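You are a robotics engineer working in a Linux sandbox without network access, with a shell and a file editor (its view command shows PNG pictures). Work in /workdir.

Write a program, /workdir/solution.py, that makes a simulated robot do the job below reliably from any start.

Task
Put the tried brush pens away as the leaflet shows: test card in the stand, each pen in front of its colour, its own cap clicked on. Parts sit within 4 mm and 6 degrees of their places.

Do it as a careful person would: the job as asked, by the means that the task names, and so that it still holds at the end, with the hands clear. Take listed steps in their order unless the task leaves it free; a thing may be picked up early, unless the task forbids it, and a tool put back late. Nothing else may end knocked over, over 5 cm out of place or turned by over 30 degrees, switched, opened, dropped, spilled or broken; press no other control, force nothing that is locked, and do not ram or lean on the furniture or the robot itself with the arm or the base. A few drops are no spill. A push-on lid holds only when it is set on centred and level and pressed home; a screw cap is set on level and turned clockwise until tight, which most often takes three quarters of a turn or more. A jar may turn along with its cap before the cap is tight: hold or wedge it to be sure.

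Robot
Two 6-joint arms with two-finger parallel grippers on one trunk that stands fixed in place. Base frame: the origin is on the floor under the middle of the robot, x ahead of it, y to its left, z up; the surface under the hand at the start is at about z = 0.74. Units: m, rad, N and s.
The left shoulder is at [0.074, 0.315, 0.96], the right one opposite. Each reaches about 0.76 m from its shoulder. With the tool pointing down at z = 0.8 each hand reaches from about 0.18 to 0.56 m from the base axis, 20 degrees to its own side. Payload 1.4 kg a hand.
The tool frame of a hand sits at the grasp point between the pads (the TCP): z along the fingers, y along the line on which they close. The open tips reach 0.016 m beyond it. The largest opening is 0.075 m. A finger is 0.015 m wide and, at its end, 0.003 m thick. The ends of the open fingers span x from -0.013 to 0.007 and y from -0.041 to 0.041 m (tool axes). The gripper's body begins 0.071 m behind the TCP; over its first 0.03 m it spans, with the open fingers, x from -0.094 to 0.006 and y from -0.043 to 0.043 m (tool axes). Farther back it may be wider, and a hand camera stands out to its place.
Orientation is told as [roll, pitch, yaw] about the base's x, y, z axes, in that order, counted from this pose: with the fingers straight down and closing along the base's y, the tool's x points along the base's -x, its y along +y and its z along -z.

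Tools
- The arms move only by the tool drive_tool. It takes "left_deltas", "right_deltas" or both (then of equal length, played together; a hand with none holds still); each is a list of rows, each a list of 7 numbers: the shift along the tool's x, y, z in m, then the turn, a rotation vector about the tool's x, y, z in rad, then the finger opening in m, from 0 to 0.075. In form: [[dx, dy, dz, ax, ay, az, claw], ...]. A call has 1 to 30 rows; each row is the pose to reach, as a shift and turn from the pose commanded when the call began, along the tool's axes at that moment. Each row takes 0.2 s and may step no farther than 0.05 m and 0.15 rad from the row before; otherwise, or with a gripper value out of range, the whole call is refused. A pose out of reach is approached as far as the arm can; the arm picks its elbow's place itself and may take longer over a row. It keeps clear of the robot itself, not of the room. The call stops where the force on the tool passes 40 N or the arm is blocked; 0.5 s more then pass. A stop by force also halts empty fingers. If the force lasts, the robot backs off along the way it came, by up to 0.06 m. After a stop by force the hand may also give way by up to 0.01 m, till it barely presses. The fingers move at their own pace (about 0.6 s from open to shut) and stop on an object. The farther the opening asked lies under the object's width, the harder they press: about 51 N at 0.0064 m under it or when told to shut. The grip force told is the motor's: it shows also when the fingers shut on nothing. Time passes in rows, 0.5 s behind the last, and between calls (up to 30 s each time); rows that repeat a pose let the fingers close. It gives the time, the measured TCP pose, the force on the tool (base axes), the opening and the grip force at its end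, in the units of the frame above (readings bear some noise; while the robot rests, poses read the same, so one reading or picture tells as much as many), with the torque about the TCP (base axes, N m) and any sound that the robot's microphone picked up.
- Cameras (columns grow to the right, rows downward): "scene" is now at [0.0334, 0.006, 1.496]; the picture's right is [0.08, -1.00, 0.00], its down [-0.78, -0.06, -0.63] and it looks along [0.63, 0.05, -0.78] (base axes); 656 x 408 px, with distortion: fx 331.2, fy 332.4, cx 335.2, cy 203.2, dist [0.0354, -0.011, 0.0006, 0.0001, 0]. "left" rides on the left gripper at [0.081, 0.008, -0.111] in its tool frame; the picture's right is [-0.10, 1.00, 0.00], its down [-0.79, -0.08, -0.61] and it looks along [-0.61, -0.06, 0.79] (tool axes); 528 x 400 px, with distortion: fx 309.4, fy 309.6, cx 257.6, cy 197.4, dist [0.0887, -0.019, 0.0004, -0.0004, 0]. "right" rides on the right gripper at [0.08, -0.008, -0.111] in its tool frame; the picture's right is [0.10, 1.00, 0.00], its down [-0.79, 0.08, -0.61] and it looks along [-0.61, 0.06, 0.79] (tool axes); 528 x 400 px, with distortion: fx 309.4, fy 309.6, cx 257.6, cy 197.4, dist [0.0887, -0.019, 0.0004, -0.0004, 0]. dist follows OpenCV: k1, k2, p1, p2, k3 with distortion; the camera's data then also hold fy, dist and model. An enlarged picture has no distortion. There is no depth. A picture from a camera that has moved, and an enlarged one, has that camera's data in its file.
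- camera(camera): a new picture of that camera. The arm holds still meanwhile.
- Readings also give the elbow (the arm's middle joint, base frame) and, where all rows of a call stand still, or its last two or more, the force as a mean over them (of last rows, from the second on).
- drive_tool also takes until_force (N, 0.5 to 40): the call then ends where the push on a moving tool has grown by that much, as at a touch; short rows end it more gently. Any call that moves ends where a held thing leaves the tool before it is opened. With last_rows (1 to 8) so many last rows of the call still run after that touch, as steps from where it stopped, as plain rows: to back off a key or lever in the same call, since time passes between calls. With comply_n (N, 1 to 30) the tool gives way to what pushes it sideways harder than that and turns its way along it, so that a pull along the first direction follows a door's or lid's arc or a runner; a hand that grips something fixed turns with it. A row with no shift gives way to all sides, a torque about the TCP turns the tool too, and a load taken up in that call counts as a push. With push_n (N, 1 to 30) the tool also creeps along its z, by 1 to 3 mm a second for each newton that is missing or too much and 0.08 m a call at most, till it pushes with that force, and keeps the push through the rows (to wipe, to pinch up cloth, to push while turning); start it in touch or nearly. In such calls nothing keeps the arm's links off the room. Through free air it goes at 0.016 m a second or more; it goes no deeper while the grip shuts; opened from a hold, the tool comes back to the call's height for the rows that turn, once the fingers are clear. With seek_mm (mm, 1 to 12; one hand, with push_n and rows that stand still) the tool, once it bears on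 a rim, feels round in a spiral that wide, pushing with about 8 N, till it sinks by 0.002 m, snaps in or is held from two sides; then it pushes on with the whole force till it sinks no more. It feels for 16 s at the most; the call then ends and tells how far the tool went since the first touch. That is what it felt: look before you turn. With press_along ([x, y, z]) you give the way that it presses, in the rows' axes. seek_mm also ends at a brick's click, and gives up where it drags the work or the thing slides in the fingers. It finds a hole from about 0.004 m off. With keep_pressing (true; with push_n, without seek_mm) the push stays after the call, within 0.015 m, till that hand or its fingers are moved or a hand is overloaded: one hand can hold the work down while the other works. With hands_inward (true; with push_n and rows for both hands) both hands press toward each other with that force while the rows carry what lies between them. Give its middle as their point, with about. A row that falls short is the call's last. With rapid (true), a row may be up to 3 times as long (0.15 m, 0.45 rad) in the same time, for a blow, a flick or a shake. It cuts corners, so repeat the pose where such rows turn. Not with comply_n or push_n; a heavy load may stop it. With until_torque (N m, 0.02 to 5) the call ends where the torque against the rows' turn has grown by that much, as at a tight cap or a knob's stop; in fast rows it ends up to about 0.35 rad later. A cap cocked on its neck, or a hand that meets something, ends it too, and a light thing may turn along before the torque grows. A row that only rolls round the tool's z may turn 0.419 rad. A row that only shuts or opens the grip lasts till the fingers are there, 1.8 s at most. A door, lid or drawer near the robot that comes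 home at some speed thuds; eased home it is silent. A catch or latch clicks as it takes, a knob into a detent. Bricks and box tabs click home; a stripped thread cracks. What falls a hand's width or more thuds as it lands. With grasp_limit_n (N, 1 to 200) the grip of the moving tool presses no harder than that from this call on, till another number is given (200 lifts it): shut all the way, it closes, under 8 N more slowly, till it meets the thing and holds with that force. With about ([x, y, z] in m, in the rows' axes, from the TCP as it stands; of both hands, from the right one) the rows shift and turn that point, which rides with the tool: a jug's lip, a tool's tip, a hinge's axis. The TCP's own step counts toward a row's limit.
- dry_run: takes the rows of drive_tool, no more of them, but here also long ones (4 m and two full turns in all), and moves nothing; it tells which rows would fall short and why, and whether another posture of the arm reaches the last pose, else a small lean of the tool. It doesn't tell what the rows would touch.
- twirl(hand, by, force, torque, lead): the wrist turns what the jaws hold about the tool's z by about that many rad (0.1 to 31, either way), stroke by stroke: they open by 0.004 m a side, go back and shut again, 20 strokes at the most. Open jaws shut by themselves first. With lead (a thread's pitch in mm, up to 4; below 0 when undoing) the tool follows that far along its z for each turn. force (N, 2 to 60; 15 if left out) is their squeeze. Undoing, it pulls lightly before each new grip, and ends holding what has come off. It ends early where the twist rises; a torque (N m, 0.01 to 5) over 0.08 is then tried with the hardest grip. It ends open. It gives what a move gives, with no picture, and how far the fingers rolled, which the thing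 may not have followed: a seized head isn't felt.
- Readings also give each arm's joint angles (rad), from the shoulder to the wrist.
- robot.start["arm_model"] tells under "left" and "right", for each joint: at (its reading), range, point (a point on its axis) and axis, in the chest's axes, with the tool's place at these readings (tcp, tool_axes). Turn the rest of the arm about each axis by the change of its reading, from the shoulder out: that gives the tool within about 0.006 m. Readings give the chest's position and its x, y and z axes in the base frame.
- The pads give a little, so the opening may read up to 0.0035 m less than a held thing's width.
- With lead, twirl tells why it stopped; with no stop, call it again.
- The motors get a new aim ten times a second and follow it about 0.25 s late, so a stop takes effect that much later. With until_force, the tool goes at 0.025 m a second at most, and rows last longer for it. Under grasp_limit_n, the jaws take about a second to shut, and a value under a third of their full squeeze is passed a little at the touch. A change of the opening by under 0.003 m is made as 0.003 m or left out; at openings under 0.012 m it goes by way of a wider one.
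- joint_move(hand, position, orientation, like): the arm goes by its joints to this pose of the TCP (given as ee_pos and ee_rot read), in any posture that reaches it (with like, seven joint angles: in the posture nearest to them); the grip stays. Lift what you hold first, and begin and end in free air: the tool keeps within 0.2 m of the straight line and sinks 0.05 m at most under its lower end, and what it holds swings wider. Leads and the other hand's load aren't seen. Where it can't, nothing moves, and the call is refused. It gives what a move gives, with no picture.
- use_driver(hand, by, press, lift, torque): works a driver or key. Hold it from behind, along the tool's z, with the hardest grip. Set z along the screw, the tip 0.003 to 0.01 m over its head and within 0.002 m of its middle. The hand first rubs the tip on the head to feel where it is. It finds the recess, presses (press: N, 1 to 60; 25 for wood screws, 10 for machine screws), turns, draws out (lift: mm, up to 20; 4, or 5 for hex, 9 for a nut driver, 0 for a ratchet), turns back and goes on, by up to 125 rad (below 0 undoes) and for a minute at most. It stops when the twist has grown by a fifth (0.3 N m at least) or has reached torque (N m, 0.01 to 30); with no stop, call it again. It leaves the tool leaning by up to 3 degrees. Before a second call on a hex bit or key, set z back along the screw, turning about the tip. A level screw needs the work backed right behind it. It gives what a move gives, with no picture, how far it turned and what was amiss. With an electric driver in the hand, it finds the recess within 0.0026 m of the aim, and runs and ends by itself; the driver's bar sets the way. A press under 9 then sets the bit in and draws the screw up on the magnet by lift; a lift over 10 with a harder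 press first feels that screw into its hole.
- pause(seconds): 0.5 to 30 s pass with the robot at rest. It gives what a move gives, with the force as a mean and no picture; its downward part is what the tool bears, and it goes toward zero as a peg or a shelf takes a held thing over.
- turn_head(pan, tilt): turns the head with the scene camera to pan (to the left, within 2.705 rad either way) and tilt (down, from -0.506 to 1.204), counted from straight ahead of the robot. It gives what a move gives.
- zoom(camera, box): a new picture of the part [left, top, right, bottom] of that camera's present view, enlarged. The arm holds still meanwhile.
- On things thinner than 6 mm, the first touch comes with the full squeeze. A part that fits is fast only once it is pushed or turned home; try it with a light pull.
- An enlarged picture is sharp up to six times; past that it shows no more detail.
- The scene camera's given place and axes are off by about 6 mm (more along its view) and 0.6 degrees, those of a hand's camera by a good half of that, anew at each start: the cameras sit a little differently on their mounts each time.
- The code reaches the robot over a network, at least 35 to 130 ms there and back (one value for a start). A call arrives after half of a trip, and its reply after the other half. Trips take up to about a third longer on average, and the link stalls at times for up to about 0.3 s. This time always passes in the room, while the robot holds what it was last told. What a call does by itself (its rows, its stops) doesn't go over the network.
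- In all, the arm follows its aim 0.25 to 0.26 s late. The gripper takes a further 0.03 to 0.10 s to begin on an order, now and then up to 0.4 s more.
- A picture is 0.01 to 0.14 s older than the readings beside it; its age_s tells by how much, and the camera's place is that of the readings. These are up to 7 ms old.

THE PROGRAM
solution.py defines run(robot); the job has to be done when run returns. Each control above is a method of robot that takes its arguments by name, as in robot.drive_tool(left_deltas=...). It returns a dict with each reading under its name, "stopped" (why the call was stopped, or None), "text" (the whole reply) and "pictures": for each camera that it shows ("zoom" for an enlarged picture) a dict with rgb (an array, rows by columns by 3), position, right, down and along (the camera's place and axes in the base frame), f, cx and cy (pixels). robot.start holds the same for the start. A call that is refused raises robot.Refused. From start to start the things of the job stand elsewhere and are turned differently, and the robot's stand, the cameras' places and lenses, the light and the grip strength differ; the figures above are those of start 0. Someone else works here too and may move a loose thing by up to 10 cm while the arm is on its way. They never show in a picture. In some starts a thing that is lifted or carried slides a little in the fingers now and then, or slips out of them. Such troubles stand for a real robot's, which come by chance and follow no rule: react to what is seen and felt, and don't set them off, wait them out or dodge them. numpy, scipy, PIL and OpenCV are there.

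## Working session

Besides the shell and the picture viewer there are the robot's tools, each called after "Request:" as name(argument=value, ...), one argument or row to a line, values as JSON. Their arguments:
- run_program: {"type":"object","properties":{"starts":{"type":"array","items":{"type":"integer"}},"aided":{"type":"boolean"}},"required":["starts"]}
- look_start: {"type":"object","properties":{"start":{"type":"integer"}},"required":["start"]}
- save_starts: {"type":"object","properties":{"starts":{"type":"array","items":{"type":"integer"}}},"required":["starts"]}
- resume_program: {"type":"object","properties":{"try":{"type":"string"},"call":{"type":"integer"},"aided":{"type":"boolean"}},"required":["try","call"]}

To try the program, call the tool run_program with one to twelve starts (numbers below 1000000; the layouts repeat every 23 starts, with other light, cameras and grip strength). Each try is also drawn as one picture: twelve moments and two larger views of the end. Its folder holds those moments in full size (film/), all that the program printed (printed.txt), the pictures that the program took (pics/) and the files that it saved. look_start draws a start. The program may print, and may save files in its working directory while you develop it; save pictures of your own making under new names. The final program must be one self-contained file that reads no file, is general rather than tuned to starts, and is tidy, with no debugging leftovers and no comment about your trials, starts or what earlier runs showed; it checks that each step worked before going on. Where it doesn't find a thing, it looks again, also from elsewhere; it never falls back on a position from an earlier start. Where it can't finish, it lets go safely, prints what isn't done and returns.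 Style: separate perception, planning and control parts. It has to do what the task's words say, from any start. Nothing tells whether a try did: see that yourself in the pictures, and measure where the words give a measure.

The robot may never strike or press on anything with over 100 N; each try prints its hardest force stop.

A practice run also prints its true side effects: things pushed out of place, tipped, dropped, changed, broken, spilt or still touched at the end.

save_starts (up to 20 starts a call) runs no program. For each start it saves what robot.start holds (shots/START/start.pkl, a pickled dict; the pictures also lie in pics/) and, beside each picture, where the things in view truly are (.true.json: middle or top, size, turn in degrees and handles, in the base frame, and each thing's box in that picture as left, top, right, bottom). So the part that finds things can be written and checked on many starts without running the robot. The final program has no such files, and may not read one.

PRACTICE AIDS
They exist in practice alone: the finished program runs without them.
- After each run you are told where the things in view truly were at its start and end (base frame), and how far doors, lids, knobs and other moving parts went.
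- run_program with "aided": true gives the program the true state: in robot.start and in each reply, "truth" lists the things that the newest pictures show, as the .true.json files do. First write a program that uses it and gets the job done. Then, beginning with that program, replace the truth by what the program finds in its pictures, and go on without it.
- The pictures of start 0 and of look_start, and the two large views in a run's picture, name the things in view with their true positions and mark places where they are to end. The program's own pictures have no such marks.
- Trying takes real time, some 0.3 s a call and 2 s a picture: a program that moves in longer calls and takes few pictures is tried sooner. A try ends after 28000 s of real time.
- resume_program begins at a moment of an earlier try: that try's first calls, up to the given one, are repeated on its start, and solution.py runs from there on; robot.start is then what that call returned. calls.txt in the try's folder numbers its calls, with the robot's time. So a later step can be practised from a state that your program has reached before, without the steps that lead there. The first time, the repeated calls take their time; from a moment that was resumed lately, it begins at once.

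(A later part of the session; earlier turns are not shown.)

```bash
cd /workdir; for d in runs/030_*; do echo "$d: $(wc -c < $d/printed.txt) bytes; clicks $(grep -c -i 'snap\|click' $d/calls.txt)"; done; ls runs/030_start2304 | head; head -c 600 runs/030_start2304/printed.txt; tail -3 runs/030_start2304/calls.txt | cut -c1-300; df -h /workdir | tail -1
```

```text
runs/030_start2300: 0 bytes; clicks 0
runs/030_start2301: 0 bytes; clicks 0
runs/030_start2302: 0 bytes; clicks 0
runs/030_start2303: 0 bytes; clicks 0
runs/030_start2304: 0 bytes; clicks 0
runs/030_start2305: 0 bytes; clicks 0
runs/030_start2306: 0 bytes; clicks 0
runs/030_start2307: 0 bytes; clicks 0
runs/030_start2308: 0 bytes; clicks 0
runs/030_start2309: 0 bytes; clicks 0
runs/030_start2310: 0 bytes; clicks 0
runs/030_start2311: 0 bytes; clicks 0
calls.txt
film
film.png
pics
printed.txt
solution.py
969 1704.5 s drive_tool
970 1704.6 s zoom
971 1704.8 s zoom
/dev/vda        252G   13G   69G  16% /
```

View /workdir/runs/030_start2304/film.png

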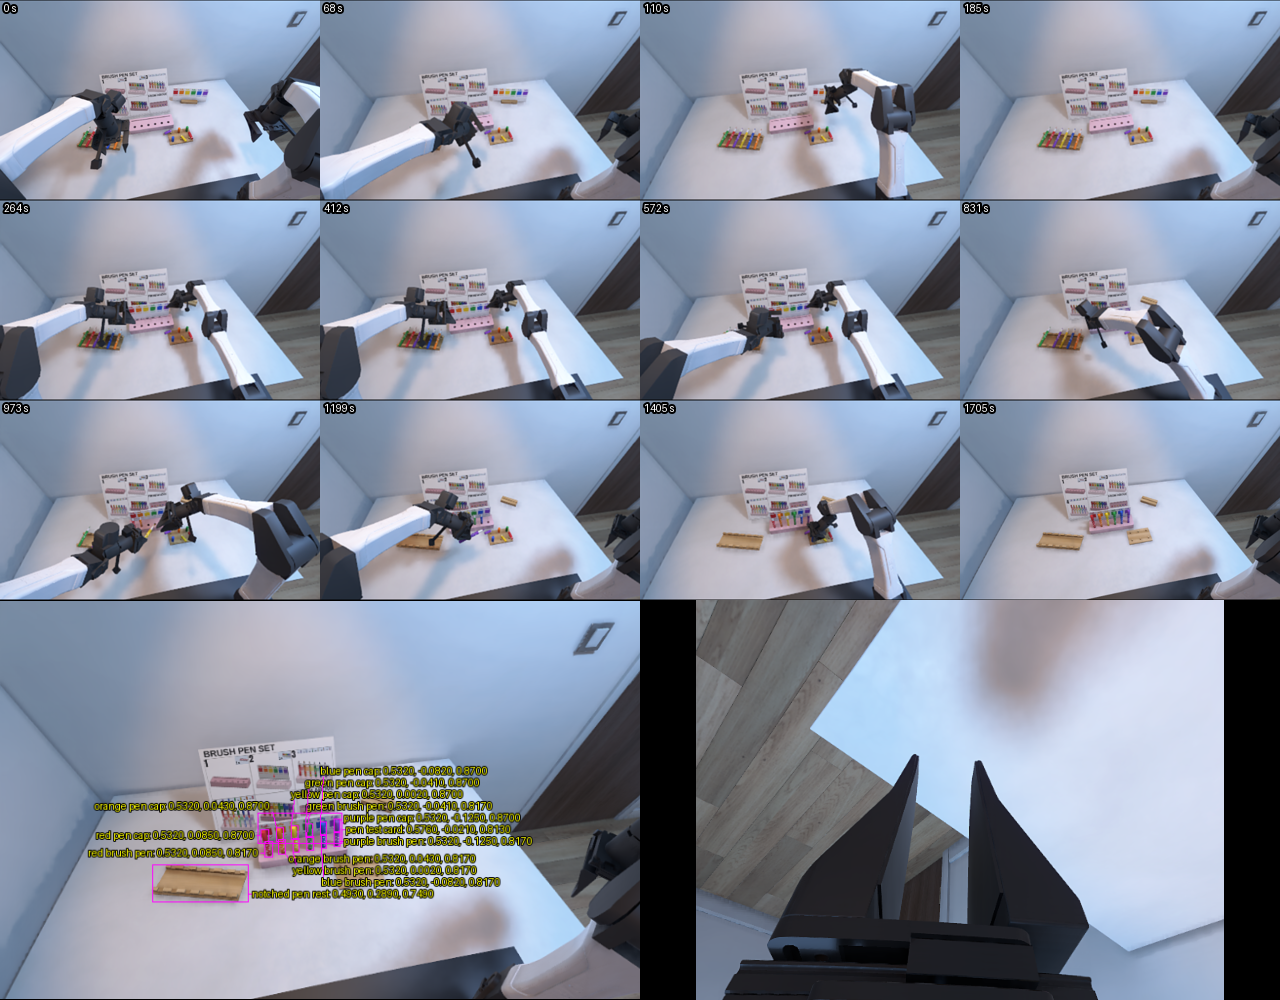

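Request:
run_program(
  starts=[2312,2313,2314,2315,2316,2317,2318,2319,2320,2321,2322,4601],
  aided=false,
)

```text
start 2312: the program ran to its end; ended at 1332 s after 763 calls; force stops 0; side effects: none; picture: runs/031_start2312/film.png
truly, at the start (base frame, m): pen test card middle [0.679, -0.302, 0.808], turned -63.0 degrees; red brush pen middle [0.451, 0.376, 0.76], turned -106.0 degrees; orange brush pen middle [0.407, 0.222, 0.76], turned -106.0 degrees; yellow brush pen middle [0.429, 0.299, 0.76], turned -106.0 degrees; green brush pen middle [0.461, 0.414, 0.76], turned -106.0 degrees; blue brush pen middle [0.418, 0.26, 0.76], turned -106.0 degrees; purple brush pen middle [0.44, 0.337, 0.76], turned -106.0 degrees; red pen cap middle [0.409, -0.23, 0.77], turned -96.0 degrees; orange pen cap middle [0.463, -0.185, 0.77], turned -96.0 degrees; yellow pen cap middle [0.414, -0.181, 0.77], turned -96.0 degrees; green pen cap middle [0.468, -0.245, 0.755], turned -48.0 degrees; blue pen cap middle [0.419, -0.131, 0.77], turned -96.0 degrees; purple pen cap middle [0.454, -0.143, 0.755], turned 172.0 degrees; notched pen rest middle [0.417, 0.323, 0.749], turned -106.0 degrees; pink pen stand middle [0.55, 0.03, 0.76], turned -90.0 degrees; wooden peg board middle [0.439, -0.183, 0.75], turned -96.0 degrees
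truly, at the end (base frame, m): pen test card middle [0.578, 0.031, 0.813], turned -90.0 degrees; red brush pen middle [0.532, 0.136, 0.817], turned -153.0 degrees; orange brush pen middle [0.532, 0.093, 0.817], turned -147.0 degrees; yellow brush pen middle [0.532, 0.051, 0.817], turned -155.0 degrees; green brush pen middle [0.532, 0.01, 0.817], turned -169.0 degrees; blue brush pen middle [0.532, -0.033, 0.817], turned -169.0 degrees; purple brush pen middle [0.532, -0.074, 0.817], turned -167.0 degrees; red pen cap middle [0.532, 0.136, 0.87], turned -125.0 degrees; orange pen cap middle [0.532, 0.093, 0.87], turned -111.0 degrees; yellow pen cap middle [0.532, 0.051, 0.87], turned 168.0 degrees; green pen cap middle [0.532, 0.01, 0.87], turned -105.0 degrees; blue pen cap middle [0.532, -0.033, 0.87], turned -170.0 degrees; purple pen cap middle [0.532, -0.074, 0.87], turned -28.0 degrees; notched pen rest middle [0.417, 0.323, 0.749], turned -106.0 degrees

start 2313: the program ran to its end; ended at 1217 s after 643 calls; force stops 0; side effects: none; picture: runs/031_start2313/film.png
truly, at the start (base frame, m): pen test card middle [0.684, -0.275, 0.808], turned -83.0 degrees; red brush pen middle [0.516, 0.321, 0.76], turned -79.0 degrees; orange brush pen middle [0.548, 0.164, 0.76], turned -79.0 degrees; yellow brush pen middle [0.532, 0.243, 0.76], turned -79.0 degrees; green brush pen middle [0.508, 0.36, 0.76], turned -79.0 degrees; blue brush pen middle [0.54, 0.203, 0.76], turned -79.0 degrees; purple brush pen middle [0.524, 0.282, 0.76], turned -79.0 degrees; red pen cap middle [0.413, -0.39, 0.77], turned -57.0 degrees; orange pen cap middle [0.427, -0.32, 0.77], turned -57.0 degrees; yellow pen cap middle [0.358, -0.343, 0.756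], turned -171.0 degrees; green pen cap middle [0.455, -0.362, 0.77], turned -57.0 degrees; blue pen cap middle [0.358, -0.306, 0.77], turned -57.0 degrees; purple pen cap middle [0.4, -0.279, 0.77], turned -57.0 degrees; wooden peg board middle [0.406, -0.334, 0.75], turned -57.0 degrees; notched pen rest middle [0.511, 0.259, 0.749], turned -79.0 degrees; pink pen stand middle [0.55, -0.07, 0.76], turned -90.0 degrees
truly, at the end (base frame, m): pen test card middle [0.576, -0.069, 0.813], turned -90.0 degrees; red brush pen middle [0.532, 0.035, 0.817], turned 174.0 degrees; orange brush pen middle [0.532, -0.007, 0.817], turned 178.0 degrees; yellow brush pen middle [0.532, -0.049, 0.817], turned 177.0 degrees; green brush pen middle [0.532, -0.091, 0.817], turned -154.0 degrees; blue brush pen middle [0.532, -0.133, 0.817], turned -153.0 degrees; purple brush pen middle [0.532, -0.174, 0.817], turned -83.0 degrees; red pen cap middle [0.532, 0.035, 0.87], turned -42.0 degrees; orange pen cap middle [0.532, -0.007, 0.87], turned -117.0 degrees; yellow pen cap middle [0.532, -0.049, 0.87], turned 120.0 degrees; green pen cap middle [0.532, -0.091, 0.87], turned -42.0 degrees; blue pen cap middle [0.532, -0.133, 0.87], turned -103.0 degrees; purple pen cap middle [0.532, -0.174, 0.87], turned -103.0 degrees; wooden peg board middle [0.405, -0.333, 0.75], turned -56.0 degrees

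start 2314: the program ran to its end; ended at 1525 s after 873 calls; force stops 0; side effects: none; picture: runs/031_start2314/film.png
truly, at the start (base frame, m): pen test card middle [0.596, -0.311, 0.808], turned -97.0 degrees; red brush pen middle [0.483, 0.395, 0.76], turned -88.0 degrees; orange brush pen middle [0.49, 0.235, 0.76], turned -88.0 degrees; yellow brush pen middle [0.486, 0.315, 0.76], turned -88.0 degrees; green brush pen middle [0.481, 0.435, 0.76], turned -88.0 degrees; blue brush pen middle [0.488, 0.275, 0.76], turned -88.0 degrees; purple brush pen middle [0.484, 0.355, 0.76], turned -88.0 degrees; red pen cap middle [0.363, -0.193, 0.77], turned -91.0 degrees; orange pen cap middle [0.414, -0.143, 0.77], turned -91.0 degrees; yellow pen cap middle [0.38, -0.164, 0.756], turned -89.0 degrees; green pen cap middle [0.413, -0.193, 0.77], turned -91.0 degrees; blue pen cap middle [0.364, -0.093, 0.77], turned -91.0 degrees; purple pen cap middle [0.418, -0.08, 0.755], turned 82.0 degrees; wooden peg board middle [0.389, -0.143, 0.75], turned -91.0 degrees; notched pen rest middle [0.468, 0.334, 0.749], turned -88.0 degrees; pink pen stand middle [0.55, 0.03, 0.76], turned -90.0 degrees
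truly, at the end (base frame, m): pen test card middle [0.576, 0.029, 0.813], turned -90.0 degrees; red brush pen middle [0.533, 0.135, 0.817], turned 167.0 degrees; orange brush pen middle [0.532, 0.093, 0.817], turned -138.0 degrees; yellow brush pen middle [0.532, 0.052, 0.817], turned -169.0 degrees; green brush pen middle [0.533, 0.009, 0.817], turned -169.0 degrees; blue brush pen middle [0.532, -0.034, 0.817], turned -169.0 degrees; purple brush pen middle [0.532, -0.075, 0.817], turned -100.0 degrees; red pen cap middle [0.533, 0.135, 0.87], turned -119.0 degrees; orange pen cap middle [0.532, 0.093, 0.87], turned -88.0 degrees; yellow pen cap middle [0.532, 0.052, 0.87], turned -12.0 degrees; green pen cap middle [0.533, 0.009, 0.87], turned 164.0 degrees; blue pen cap middle [0.532, -0.034, 0.87], turned 180.0 degrees; purple pen cap middle [0.532, -0.075, 0.87], turned 105.0 degrees; notched pen rest middle [0.468, 0.334, 0.749], turned -88.0 degrees

start 2315: the program ran to its end; ended at 1221 s after 688 calls; force stops 0; side effects: none; picture: runs/031_start2315/film.png
truly, at the start (base frame, m): pen test card middle [0.669, -0.241, 0.808], turned -116.0 degrees; red brush pen middle [0.533, 0.414, 0.76], turned -101.0 degrees; orange brush pen middle [0.502, 0.257, 0.76], turned -101.0 degrees; yellow brush pen middle [0.518, 0.336, 0.76], turned -101.0 degrees; green brush pen middle [0.541, 0.453, 0.76], turned -101.0 degrees; blue brush pen middle [0.51, 0.296, 0.76], turned -101.0 degrees; purple brush pen middle [0.525, 0.375, 0.76], turned -101.0 degrees; red pen cap middle [0.441, -0.22, 0.756], turned 150.0 degrees; orange pen cap middle [0.478, -0.17, 0.77], turned -93.0 degrees; yellow pen cap middle [0.428, -0.167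, 0.77], turned -93.0 degrees; green pen cap middle [0.476, -0.219, 0.77], turned -93.0 degrees; blue pen cap middle [0.43, -0.117, 0.77], turned -93.0 degrees; purple pen cap middle [0.566, -0.131, 0.748], turned -8.0 degrees; notched pen rest middle [0.504, 0.359, 0.749], turned -101.0 degrees; pink pen stand middle [0.6, 0.03, 0.76], turned -90.0 degrees; wooden peg board middle [0.453, -0.168, 0.75], turned -93.0 degrees
truly, at the end (base frame, m): pen test card middle [0.629, 0.03, 0.813], turned -90.0 degrees; red brush pen middle [0.582, 0.135, 0.817], turned -153.0 degrees; orange brush pen middle [0.582, 0.093, 0.817], turned 172.0 degrees; yellow brush pen middle [0.582, 0.051, 0.817], turned -152.0 degrees; green brush pen middle [0.582, 0.009, 0.817], turned -146.0 degrees; blue brush pen middle [0.582, -0.033, 0.817], turned -152.0 degrees; purple brush pen middle [0.583, -0.075, 0.817], turned -150.0 degrees; red pen cap middle [0.582, 0.135, 0.87], turned -8.0 degrees; orange pen cap middle [0.582, 0.093, 0.87], turned 13.0 degrees; yellow pen cap middle [0.582, 0.051, 0.87], turned -107.0 degrees; green pen cap middle [0.582, 0.009, 0.87], turned -167.0 degrees; blue pen cap middle [0.582, -0.033, 0.87], turned 149.0 degrees; purple pen cap middle [0.583, -0.075, 0.87], turned -165.0 degrees; notched pen rest middle [0.505, 0.361, 0.749], turned -101.0 degrees

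start 2316: the program ran to its end; ended at 1211 s after 689 calls; force stops 0; side effects: none; picture: runs/031_start2316/film.png
truly, at the start (base frame, m): pen test card middle [0.588, -0.351, 0.808], turned -83.0 degrees; red brush pen middle [0.546, 0.372, 0.76], turned -98.0 degrees; orange brush pen middle [0.525, 0.214, 0.76], turned -98.0 degrees; yellow brush pen middle [0.536, 0.293, 0.76], turned -98.0 degrees; green brush pen middle [0.552, 0.412, 0.76], turned -98.0 degrees; blue brush pen middle [0.53, 0.253, 0.76], turned -98.0 degrees; purple brush pen middle [0.541, 0.333, 0.76], turned -98.0 degrees; red pen cap middle [0.395, -0.337, 0.77], turned -86.0 degrees; orange pen cap middle [0.442, -0.284, 0.77], turned -86.0 degrees; yellow pen cap middle [0.392, -0.287, 0.77], turned -86.0 degrees; green pen cap middle [0.445, -0.334, 0.77], turned -86.0 degrees; blue pen cap middle [0.39, -0.221, 0.756], turned 81.0 degrees; purple pen cap middle [0.438, -0.234, 0.77], turned -86.0 degrees; wooden peg board middle [0.417, -0.286, 0.75], turned -86.0 degrees; notched pen rest middle [0.521, 0.315, 0.749], turned -98.0 degrees; wooden card rest middle [0.586, -0.351, 0.751], turned -83.0 degrees
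truly, at the end (base frame, m): pen test card middle [0.576, -0.02, 0.813], turned -90.0 degrees; red brush pen middle [0.532, 0.085, 0.817], turned -154.0 degrees; orange brush pen middle [0.532, 0.043, 0.817], turned -168.0 degrees; yellow brush pen middle [0.532, 0.001, 0.817], turned -169.0 degrees; green brush pen middle [0.532, -0.04, 0.817], turned -172.0 degrees; blue brush pen middle [0.532, -0.083, 0.817], turned -154.0 degrees; purple brush pen middle [0.533, -0.124, 0.817], turned -79.0 degrees; red pen cap middle [0.532, 0.085, 0.87], turned -149.0 degrees; orange pen cap middle [0.532, 0.043, 0.87], turned -101.0 degrees; yellow pen cap middle [0.532, 0.001, 0.87], turned -146.0 degrees; green pen cap middle [0.532, -0.04, 0.87], turned -87.0 degrees; blue pen cap middle [0.532, -0.083, 0.87], turned 58.0 degrees; purple pen cap middle [0.533, -0.124, 0.87], turned 138.0 degrees; wooden peg board middle [0.41, -0.283, 0.75], turned -87.0 degrees; notched pen rest middle [0.52, 0.312, 0.749], turned -98.0 degrees

start 2317: the program ran to its end; ended at 1387 s after 777 calls; force stops 0; side effects: none; picture: runs/031_start2317/film.png
truly, at the start (base frame, m): pen test card middle [0.732, -0.27, 0.808], turned -65.0 degrees; red brush pen middle [0.597, 0.399, 0.76], turned -97.0 degrees; orange brush pen middle [0.578, 0.241, 0.76], turned -97.0 degrees; yellow brush pen middle [0.587, 0.32, 0.76], turned -97.0 degrees; green brush pen middle [0.601, 0.439, 0.76], turned -97.0 degrees; blue brush pen middle [0.583, 0.28, 0.76], turned -97.0 degrees; purple brush pen middle [0.592, 0.36, 0.76], turned -97.0 degrees; red pen cap middle [0.444, -0.278, 0.77], turned -60.0 degrees; orange pen cap middle [0.462, -0.21, 0.77],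 turned -60.0 degrees; yellow pen cap middle [0.418, -0.235, 0.77], turned -60.0 degrees; green pen cap middle [0.528, -0.321, 0.748], turned -65.0 degrees; blue pen cap middle [0.393, -0.192, 0.77], turned -60.0 degrees; purple pen cap middle [0.436, -0.166, 0.77], turned -60.0 degrees; wooden peg board middle [0.44, -0.222, 0.75], turned -60.0 degrees; notched pen rest middle [0.572, 0.342, 0.749], turned -97.0 degrees
truly, at the end (base frame, m): pen test card middle [0.63, 0.03, 0.813], turned -90.0 degrees; red brush pen middle [0.582, 0.135, 0.817], turned -170.0 degrees; orange brush pen middle [0.582, 0.093, 0.817], turned -155.0 degrees; yellow brush pen middle [0.582, 0.051, 0.817], turned -169.0 degrees; green brush pen middle [0.582, 0.009, 0.817], turned -170.0 degrees; blue brush pen middle [0.582, -0.033, 0.817], turned -152.0 degrees; purple brush pen middle [0.582, -0.075, 0.817], turned -169.0 degrees; red pen cap middle [0.582, 0.135, 0.87], turned 47.0 degrees; orange pen cap middle [0.582, 0.093, 0.87], turned -73.0 degrees; yellow pen cap middle [0.582, 0.051, 0.87], turned 17.0 degrees; green pen cap middle [0.582, 0.009, 0.87], turned -160.0 degrees; blue pen cap middle [0.582, -0.033, 0.87], turned -148.0 degrees; purple pen cap middle [0.582, -0.075, 0.87], turned -161.0 degrees

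start 2318: the program ran to its end; ended at 1401 s after 787 calls; force stops 0; side effects: none; picture: runs/031_start2318/film.png
truly, at the start (base frame, m): pen test card middle [0.599, -0.228, 0.808], turned -97.0 degrees; red brush pen middle [0.486, 0.455, 0.76], turned -63.0 degrees; yellow brush pen middle [0.522, 0.384, 0.76], turned -63.0 degrees; green brush pen middle [0.468, 0.491, 0.76], turned -63.0 degrees; blue brush pen middle [0.54, 0.348, 0.76], turned -63.0 degrees; purple brush pen middle [0.504, 0.42, 0.76], turned -63.0 degrees; red pen cap middle [0.452, -0.287, 0.77], turned -57.0 degrees; orange pen cap middle [0.471, -0.199, 0.755], turned -90.0 degrees; yellow pen cap middle [0.425, -0.245, 0.77], turned -57.0 degrees; green pen cap middle [0.502, -0.269, 0.756], turned 118.0 degrees; blue pen cap middle [0.349, -0.279, 0.748], turned -127.0 degrees; purple pen cap middle [0.44, -0.176, 0.77], turned -57.0 degrees; wooden peg board middle [0.446, -0.232, 0.75], turned -57.0 degrees; pink pen stand middle [0.55, 0.08, 0.76], turned -90.0 degrees; notched pen rest middle [0.497, 0.394, 0.749], turned -63.0 degrees; wooden card rest middle [0.597, -0.227, 0.751], turned -97.0 degrees
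truly, at the end (base frame, m): pen test card middle [0.578, 0.079, 0.813], turned -90.0 degrees; red brush pen middle [0.532, 0.185, 0.817], turned -154.0 degrees; orange brush pen middle [0.532, 0.143, 0.817], turned -106.0 degrees; yellow brush pen middle [0.532, 0.101, 0.817], turned -135.0 degrees; green brush pen middle [0.532, 0.059, 0.817], turned -169.0 degrees; blue brush pen middle [0.532, 0.017, 0.817], turned -154.0 degrees; purple brush pen middle [0.532, -0.025, 0.817], turned -170.0 degrees; red pen cap middle [0.532, 0.185, 0.87], turned 63.0 degrees; orange pen cap middle [0.532, 0.143, 0.87], turned 44.0 degrees; yellow pen cap middle [0.532, 0.101, 0.87], turned -132.0 degrees; green pen cap middle [0.532, 0.059, 0.87], turned -2.0 degrees; blue pen cap middle [0.532, 0.017, 0.87], turned -11.0 degrees; purple pen cap middle [0.532, -0.025, 0.87], turned -56.0 degrees; notched pen rest middle [0.503, 0.384, 0.749], turned -63.0 degrees

start 2319: the program ran to its end; ended at 1243 s after 672 calls; force stops 0; side effects: none; picture: runs/031_start2319/film.png
truly, at the start (base frame, m): pen test card middle [0.651, -0.329, 0.808], turned -88.0 degrees; red brush pen middle [0.486, 0.319, 0.76], turned -110.0 degrees; orange brush pen middle [0.431, 0.169, 0.76], turned -110.0 degrees; yellow brush pen middle [0.458, 0.244, 0.76], turned -110.0 degrees; green brush pen middle [0.5, 0.356, 0.76], turned -110.0 degrees; blue brush pen middle [0.445, 0.206, 0.76], turned -110.0 degrees; purple brush pen middle [0.472, 0.281, 0.76], turned -110.0 degrees; red pen cap middle [0.369, -0.285, 0.77], turned -76.0 degrees; orange pen cap middle [0.409, -0.239, 0.756], turned -156.0 degrees; yellow pen cap middle [0.357, -0.237, 0.77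], turned -76.0 degrees; green pen cap middle [0.418, -0.273, 0.77], turned -76.0 degrees; blue pen cap middle [0.344, -0.188, 0.77], turned -76.0 degrees; purple pen cap middle [0.379, -0.184, 0.756], turned -38.0 degrees; wooden peg board middle [0.381, -0.231, 0.75], turned -76.0 degrees; notched pen rest middle [0.449, 0.269, 0.749], turned -110.0 degrees; pink pen stand middle [0.55, -0.07, 0.76], turned -90.0 degrees
truly, at the end (base frame, m): pen test card middle [0.578, -0.07, 0.813], turned -90.0 degrees; red brush pen middle [0.532, 0.035, 0.817], turned 174.0 degrees; orange brush pen middle [0.532, -0.007, 0.817], turned -154.0 degrees; yellow brush pen middle [0.532, -0.049, 0.817], turned -156.0 degrees; green brush pen middle [0.532, -0.091, 0.817], turned -169.0 degrees; blue brush pen middle [0.532, -0.133, 0.817], turned -169.0 degrees; purple brush pen middle [0.532, -0.176, 0.817], turned 102.0 degrees; red pen cap middle [0.532, 0.035, 0.87], turned -75.0 degrees; orange pen cap middle [0.532, -0.007, 0.87], turned -32.0 degrees; yellow pen cap middle [0.532, -0.049, 0.87], turned -137.0 degrees; green pen cap middle [0.532, -0.091, 0.87], turned -77.0 degrees; blue pen cap middle [0.532, -0.133, 0.87], turned -107.0 degrees; purple pen cap middle [0.532, -0.176, 0.87], turned -105.0 degrees; notched pen rest middle [0.449, 0.268, 0.749], turned -110.0 degrees; wooden peg board middle [0.378, -0.226, 0.75], turned -78.0 degrees

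start 2320: the program ran to its end; ended at 1365 s after 744 calls; force stops 0; side effects: none; picture: runs/031_start2320/film.png
truly, at the start (base frame, m): pen test card middle [0.775, -0.343, 0.808], turned -79.0 degrees; red brush pen middle [0.556, 0.361, 0.76], turned -101.0 degrees; orange brush pen middle [0.525, 0.204, 0.76], turned -101.0 degrees; yellow brush pen middle [0.541, 0.283, 0.76], turned -101.0 degrees; green brush pen middle [0.564, 0.401, 0.76], turned -101.0 degrees; blue brush pen middle [0.533, 0.244, 0.76], turned -101.0 degrees; purple brush pen middle [0.548, 0.322, 0.76], turned -101.0 degrees; red pen cap middle [0.472, -0.273, 0.77], turned -69.0 degrees; orange pen cap middle [0.501, -0.209, 0.77], turned -69.0 degrees; yellow pen cap middle [0.454, -0.227, 0.77], turned -69.0 degrees; green pen cap middle [0.519, -0.255, 0.77], turned -69.0 degrees; blue pen cap middle [0.454, -0.178, 0.756], turned -97.0 degrees; purple pen cap middle [0.483, -0.162, 0.77], turned -69.0 degrees; notched pen rest middle [0.527, 0.306, 0.749], turned -101.0 degrees; wooden peg board middle [0.477, -0.218, 0.75], turned -69.0 degrees
truly, at the end (base frame, m): pen test card middle [0.676, -0.019, 0.813], turned -90.0 degrees; red brush pen middle [0.632, 0.085, 0.817], turned -140.0 degrees; orange brush pen middle [0.631, 0.043, 0.817], turned -151.0 degrees; yellow brush pen middle [0.632, 0.002, 0.817], turned -169.0 degrees; green brush pen middle [0.632, -0.041, 0.817], turned -154.0 degrees; blue brush pen middle [0.632, -0.083, 0.817], turned -169.0 degrees; purple brush pen middle [0.632, -0.125, 0.817], turned -151.0 degrees; red pen cap middle [0.632, 0.085, 0.87], turned 21.0 degrees; orange pen cap middle [0.631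, 0.043, 0.87], turned 4.0 degrees; yellow pen cap middle [0.632, 0.002, 0.87], turned -82.0 degrees; green pen cap middle [0.632, -0.041, 0.87], turned -127.0 degrees; blue pen cap middle [0.632, -0.083, 0.87], turned -17.0 degrees; purple pen cap middle [0.632, -0.125, 0.87], turned -114.0 degrees

start 2321: the program ran to its end; ended at 1282 s after 692 calls; force stops 0; side effects: none; picture: runs/031_start2321/film.png
truly, at the start (base frame, m): pen test card middle [0.706, -0.283, 0.808], turned -74.0 degrees; red brush pen middle [0.431, 0.276, 0.76], turned -107.0 degrees; orange brush pen middle [0.386, 0.123, 0.76], turned -107.0 degrees; yellow brush pen middle [0.409, 0.199, 0.76], turned -107.0 degrees; green brush pen middle [0.443, 0.315, 0.76], turned -107.0 degrees; blue brush pen middle [0.397, 0.161, 0.76], turned -107.0 degrees; purple brush pen middle [0.42, 0.238, 0.76], turned -107.0 degrees; red pen cap middle [0.497, -0.292, 0.77], turned -103.0 degrees; orange pen cap middle [0.555, -0.237, 0.756], turned 180.0 degrees; yellow pen cap middle [0.508, -0.243, 0.77], turned -103.0 degrees; green pen cap middle [0.545, -0.303, 0.77], turned -103.0 degrees; blue pen cap middle [0.52, -0.195, 0.77], turned -103.0 degrees; purple pen cap middle [0.568, -0.206, 0.77], turned -103.0 degrees; notched pen rest middle [0.397, 0.224, 0.749], turned -107.0 degrees; pink pen stand middle [0.55, 0.03, 0.76], turned -90.0 degrees; wooden peg board middle [0.532, -0.249, 0.75], turned -103.0 degrees
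truly, at the end (base frame, m): pen test card middle [0.579, 0.031, 0.813], turned -90.0 degrees; red brush pen middle [0.532, 0.135, 0.817], turned 173.0 degrees; orange brush pen middle [0.532, 0.093, 0.817], turned -169.0 degrees; yellow brush pen middle [0.532, 0.051, 0.817], turned -169.0 degrees; green brush pen middle [0.532, 0.009, 0.817], turned -153.0 degrees; blue brush pen middle [0.532, -0.033, 0.817], turned -163.0 degrees; purple brush pen middle [0.532, -0.075, 0.817], turned 167.0 degrees; red pen cap middle [0.532, 0.135, 0.87], turned -134.0 degrees; orange pen cap middle [0.532, 0.093, 0.87], turned -45.0 degrees; yellow pen cap middle [0.532, 0.051, 0.87], turned -179.0 degrees; green pen cap middle [0.532, 0.009, 0.87], turned -179.0 degrees; blue pen cap middle [0.532, -0.033, 0.87], turned -136.0 degrees; purple pen cap middle [0.532, -0.075, 0.87], turned -75.0 degrees; notched pen rest middle [0.398, 0.224, 0.749], turned -106.0 degrees

start 2322: the program ran to its end; ended at 1281 s after 715 calls; force stops 0; side effects: none; picture: runs/031_start2322/film.png
truly, at the start (base frame, m): pen test card middle [0.723, -0.354, 0.808], turned -78.0 degrees; red brush pen middle [0.528, 0.323, 0.76], turned -88.0 degrees; orange brush pen middle [0.534, 0.163, 0.76], turned -88.0 degrees; yellow brush pen middle [0.531, 0.243, 0.76], turned -88.0 degrees; green brush pen middle [0.527, 0.363, 0.76], turned -88.0 degrees; blue brush pen middle [0.533, 0.203, 0.76], turned -88.0 degrees; purple brush pen middle [0.53, 0.283, 0.76], turned -88.0 degrees; red pen cap middle [0.375, -0.217, 0.77], turned -86.0 degrees; orange pen cap middle [0.433, -0.147, 0.756], turned 160.0 degrees; yellow pen cap middle [0.371, -0.167,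 0.77], turned -86.0 degrees; green pen cap middle [0.424, -0.213, 0.77], turned -86.0 degrees; blue pen cap middle [0.367, -0.117, 0.77], turned -86.0 degrees; purple pen cap middle [0.417, -0.113, 0.77], turned -86.0 degrees; wooden peg board middle [0.396, -0.165, 0.75], turned -86.0 degrees; pink pen stand middle [0.6, -0.02, 0.76], turned -90.0 degrees; notched pen rest middle [0.513, 0.262, 0.749], turned -88.0 degrees
truly, at the end (base frame, m): pen test card middle [0.629, -0.019, 0.813], turned -90.0 degrees; red brush pen middle [0.582, 0.085, 0.817], turned 163.0 degrees; orange brush pen middle [0.582, 0.043, 0.817], turned -137.0 degrees; yellow brush pen middle [0.583, 0.001, 0.817], turned -153.0 degrees; green brush pen middle [0.582, -0.041, 0.817], turned -153.0 degrees; blue brush pen middle [0.583, -0.084, 0.817], turned -167.0 degrees; purple brush pen middle [0.582, -0.126, 0.817], turned -169.0 degrees; red pen cap middle [0.582, 0.085, 0.87], turned -10.0 degrees; orange pen cap middle [0.582, 0.043, 0.87], turned 104.0 degrees; yellow pen cap middle [0.583, 0.001, 0.87], turned 168.0 degrees; green pen cap middle [0.582, -0.041, 0.87], turned 170.0 degrees; blue pen cap middle [0.583, -0.084, 0.87], turned 154.0 degrees; purple pen cap middle [0.582, -0.126, 0.87], turned -178.0 degrees

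start 4601: the program ran to its end; ended at 1420 s after 763 calls; force stops 0; side effects: none; picture: runs/031_start4601/film.png
truly, at the start (base frame, m): pen test card middle [0.689, -0.365, 0.808], turned -80.0 degrees; red brush pen middle [0.534, 0.358, 0.76], turned -81.0 degrees; orange brush pen middle [0.559, 0.2, 0.76], turned -81.0 degrees; yellow brush pen middle [0.547, 0.279, 0.76], turned -81.0 degrees; green brush pen middle [0.527, 0.397, 0.76], turned -81.0 degrees; blue brush pen middle [0.553, 0.239, 0.76], turned -81.0 degrees; purple brush pen middle [0.54, 0.318, 0.76], turned -81.0 degrees; red pen cap middle [0.42, -0.228, 0.77], turned -94.0 degrees; orange pen cap middle [0.455, -0.182, 0.756], turned -124.0 degrees; yellow pen cap middle [0.424, -0.179, 0.77], turned -94.0 degrees; green pen cap middle [0.459, -0.225, 0.756], turned 33.0 degrees; blue pen cap middle [0.409, -0.124, 0.756], turned 157.0 degrees; purple pen cap middle [0.468, -0.147, 0.756], turned -157.0 degrees; wooden peg board middle [0.449, -0.181, 0.75], turned -94.0 degrees; notched pen rest middle [0.526, 0.295, 0.749], turned -81.0 degrees
truly, at the end (base frame, m): pen test card middle [0.68, -0.019, 0.813], turned -90.0 degrees; red brush pen middle [0.632, 0.084, 0.817], turned -168.0 degrees; orange brush pen middle [0.632, 0.043, 0.817], turned -167.0 degrees; yellow brush pen middle [0.632, 0.001, 0.817], turned -169.0 degrees; green brush pen middle [0.632, -0.041, 0.817], turned -152.0 degrees; blue brush pen middle [0.632, -0.083, 0.817], turned -154.0 degrees; purple brush pen middle [0.632, -0.125, 0.817], turned 176.0 degrees; red pen cap middle [0.632, 0.084, 0.87], turned -80.0 degrees; orange pen cap middle [0.632, 0.043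, 0.87], turned -1.0 degrees; yellow pen cap middle [0.632, 0.001, 0.87], turned -156.0 degrees; green pen cap middle [0.632, -0.041, 0.87], turned 71.0 degrees; blue pen cap middle [0.632, -0.083, 0.87], turned 59.0 degrees; purple pen cap middle [0.632, -0.125, 0.87], turned -155.0 degrees
```

```bash
cd /workdir; cmp solution.py final_v1.py && cmp solution.py runs/031_start2312/solution.py && cmp solution.py runs/030_start2300/solution.py && echo "same file as in both unaided runs"; for d in runs/031_*; do echo -n "$(wc -c < $d/printed.txt) "; done; echo; python3 names.py; grep -n -i "start[0-9 ]*[0-9]\|trial\|earlier run\|debug\|truth\|pickle\|open(\|print(\|todo\|layout\|aided" solution.py
```

```text
same file as in both unaided runs
0 0 0 0 0 0 0 0 0 0 0 0 
undefined []
unused ['_', 'run', '__add__']
unknown attrs set()
long []
2912:            print("Stopped:", trouble)
2919:            print("Not done: the %s is not in its place (%s)." % (part.name, part.trouble))
```

```bash
cd /workdir && cat > a.py <<'EOF'
import glob, cv2, numpy as np, os
tiles=[]
for d in sorted(glob.glob('runs/031_*')):
    scene=sorted(f for f in glob.glob(d+'/pics/*.png'))
    # last pictures are the final survey's zooms of the stand
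    im=cv2.imread(scene[-1])
    im=cv2.resize(im,(400,int(400*im.shape[0]/im.shape[1])),interpolation=cv2.INTER_AREA)
    t=np.zeros((270,400,3),np.uint8); t[:min(270,im.shape[0])]=im[:270]
    cv2.putText(t,d[-4:],(4,16),0,0.55,(0,0,0),2); tiles.append(t)
cv2.imwrite('/tmp/ends.png',np.vstack([np.hstack(tiles[i:i+3]) for i in range(0,12,3)]))
EOF
python3 a.py
```

```text
(no output)
```

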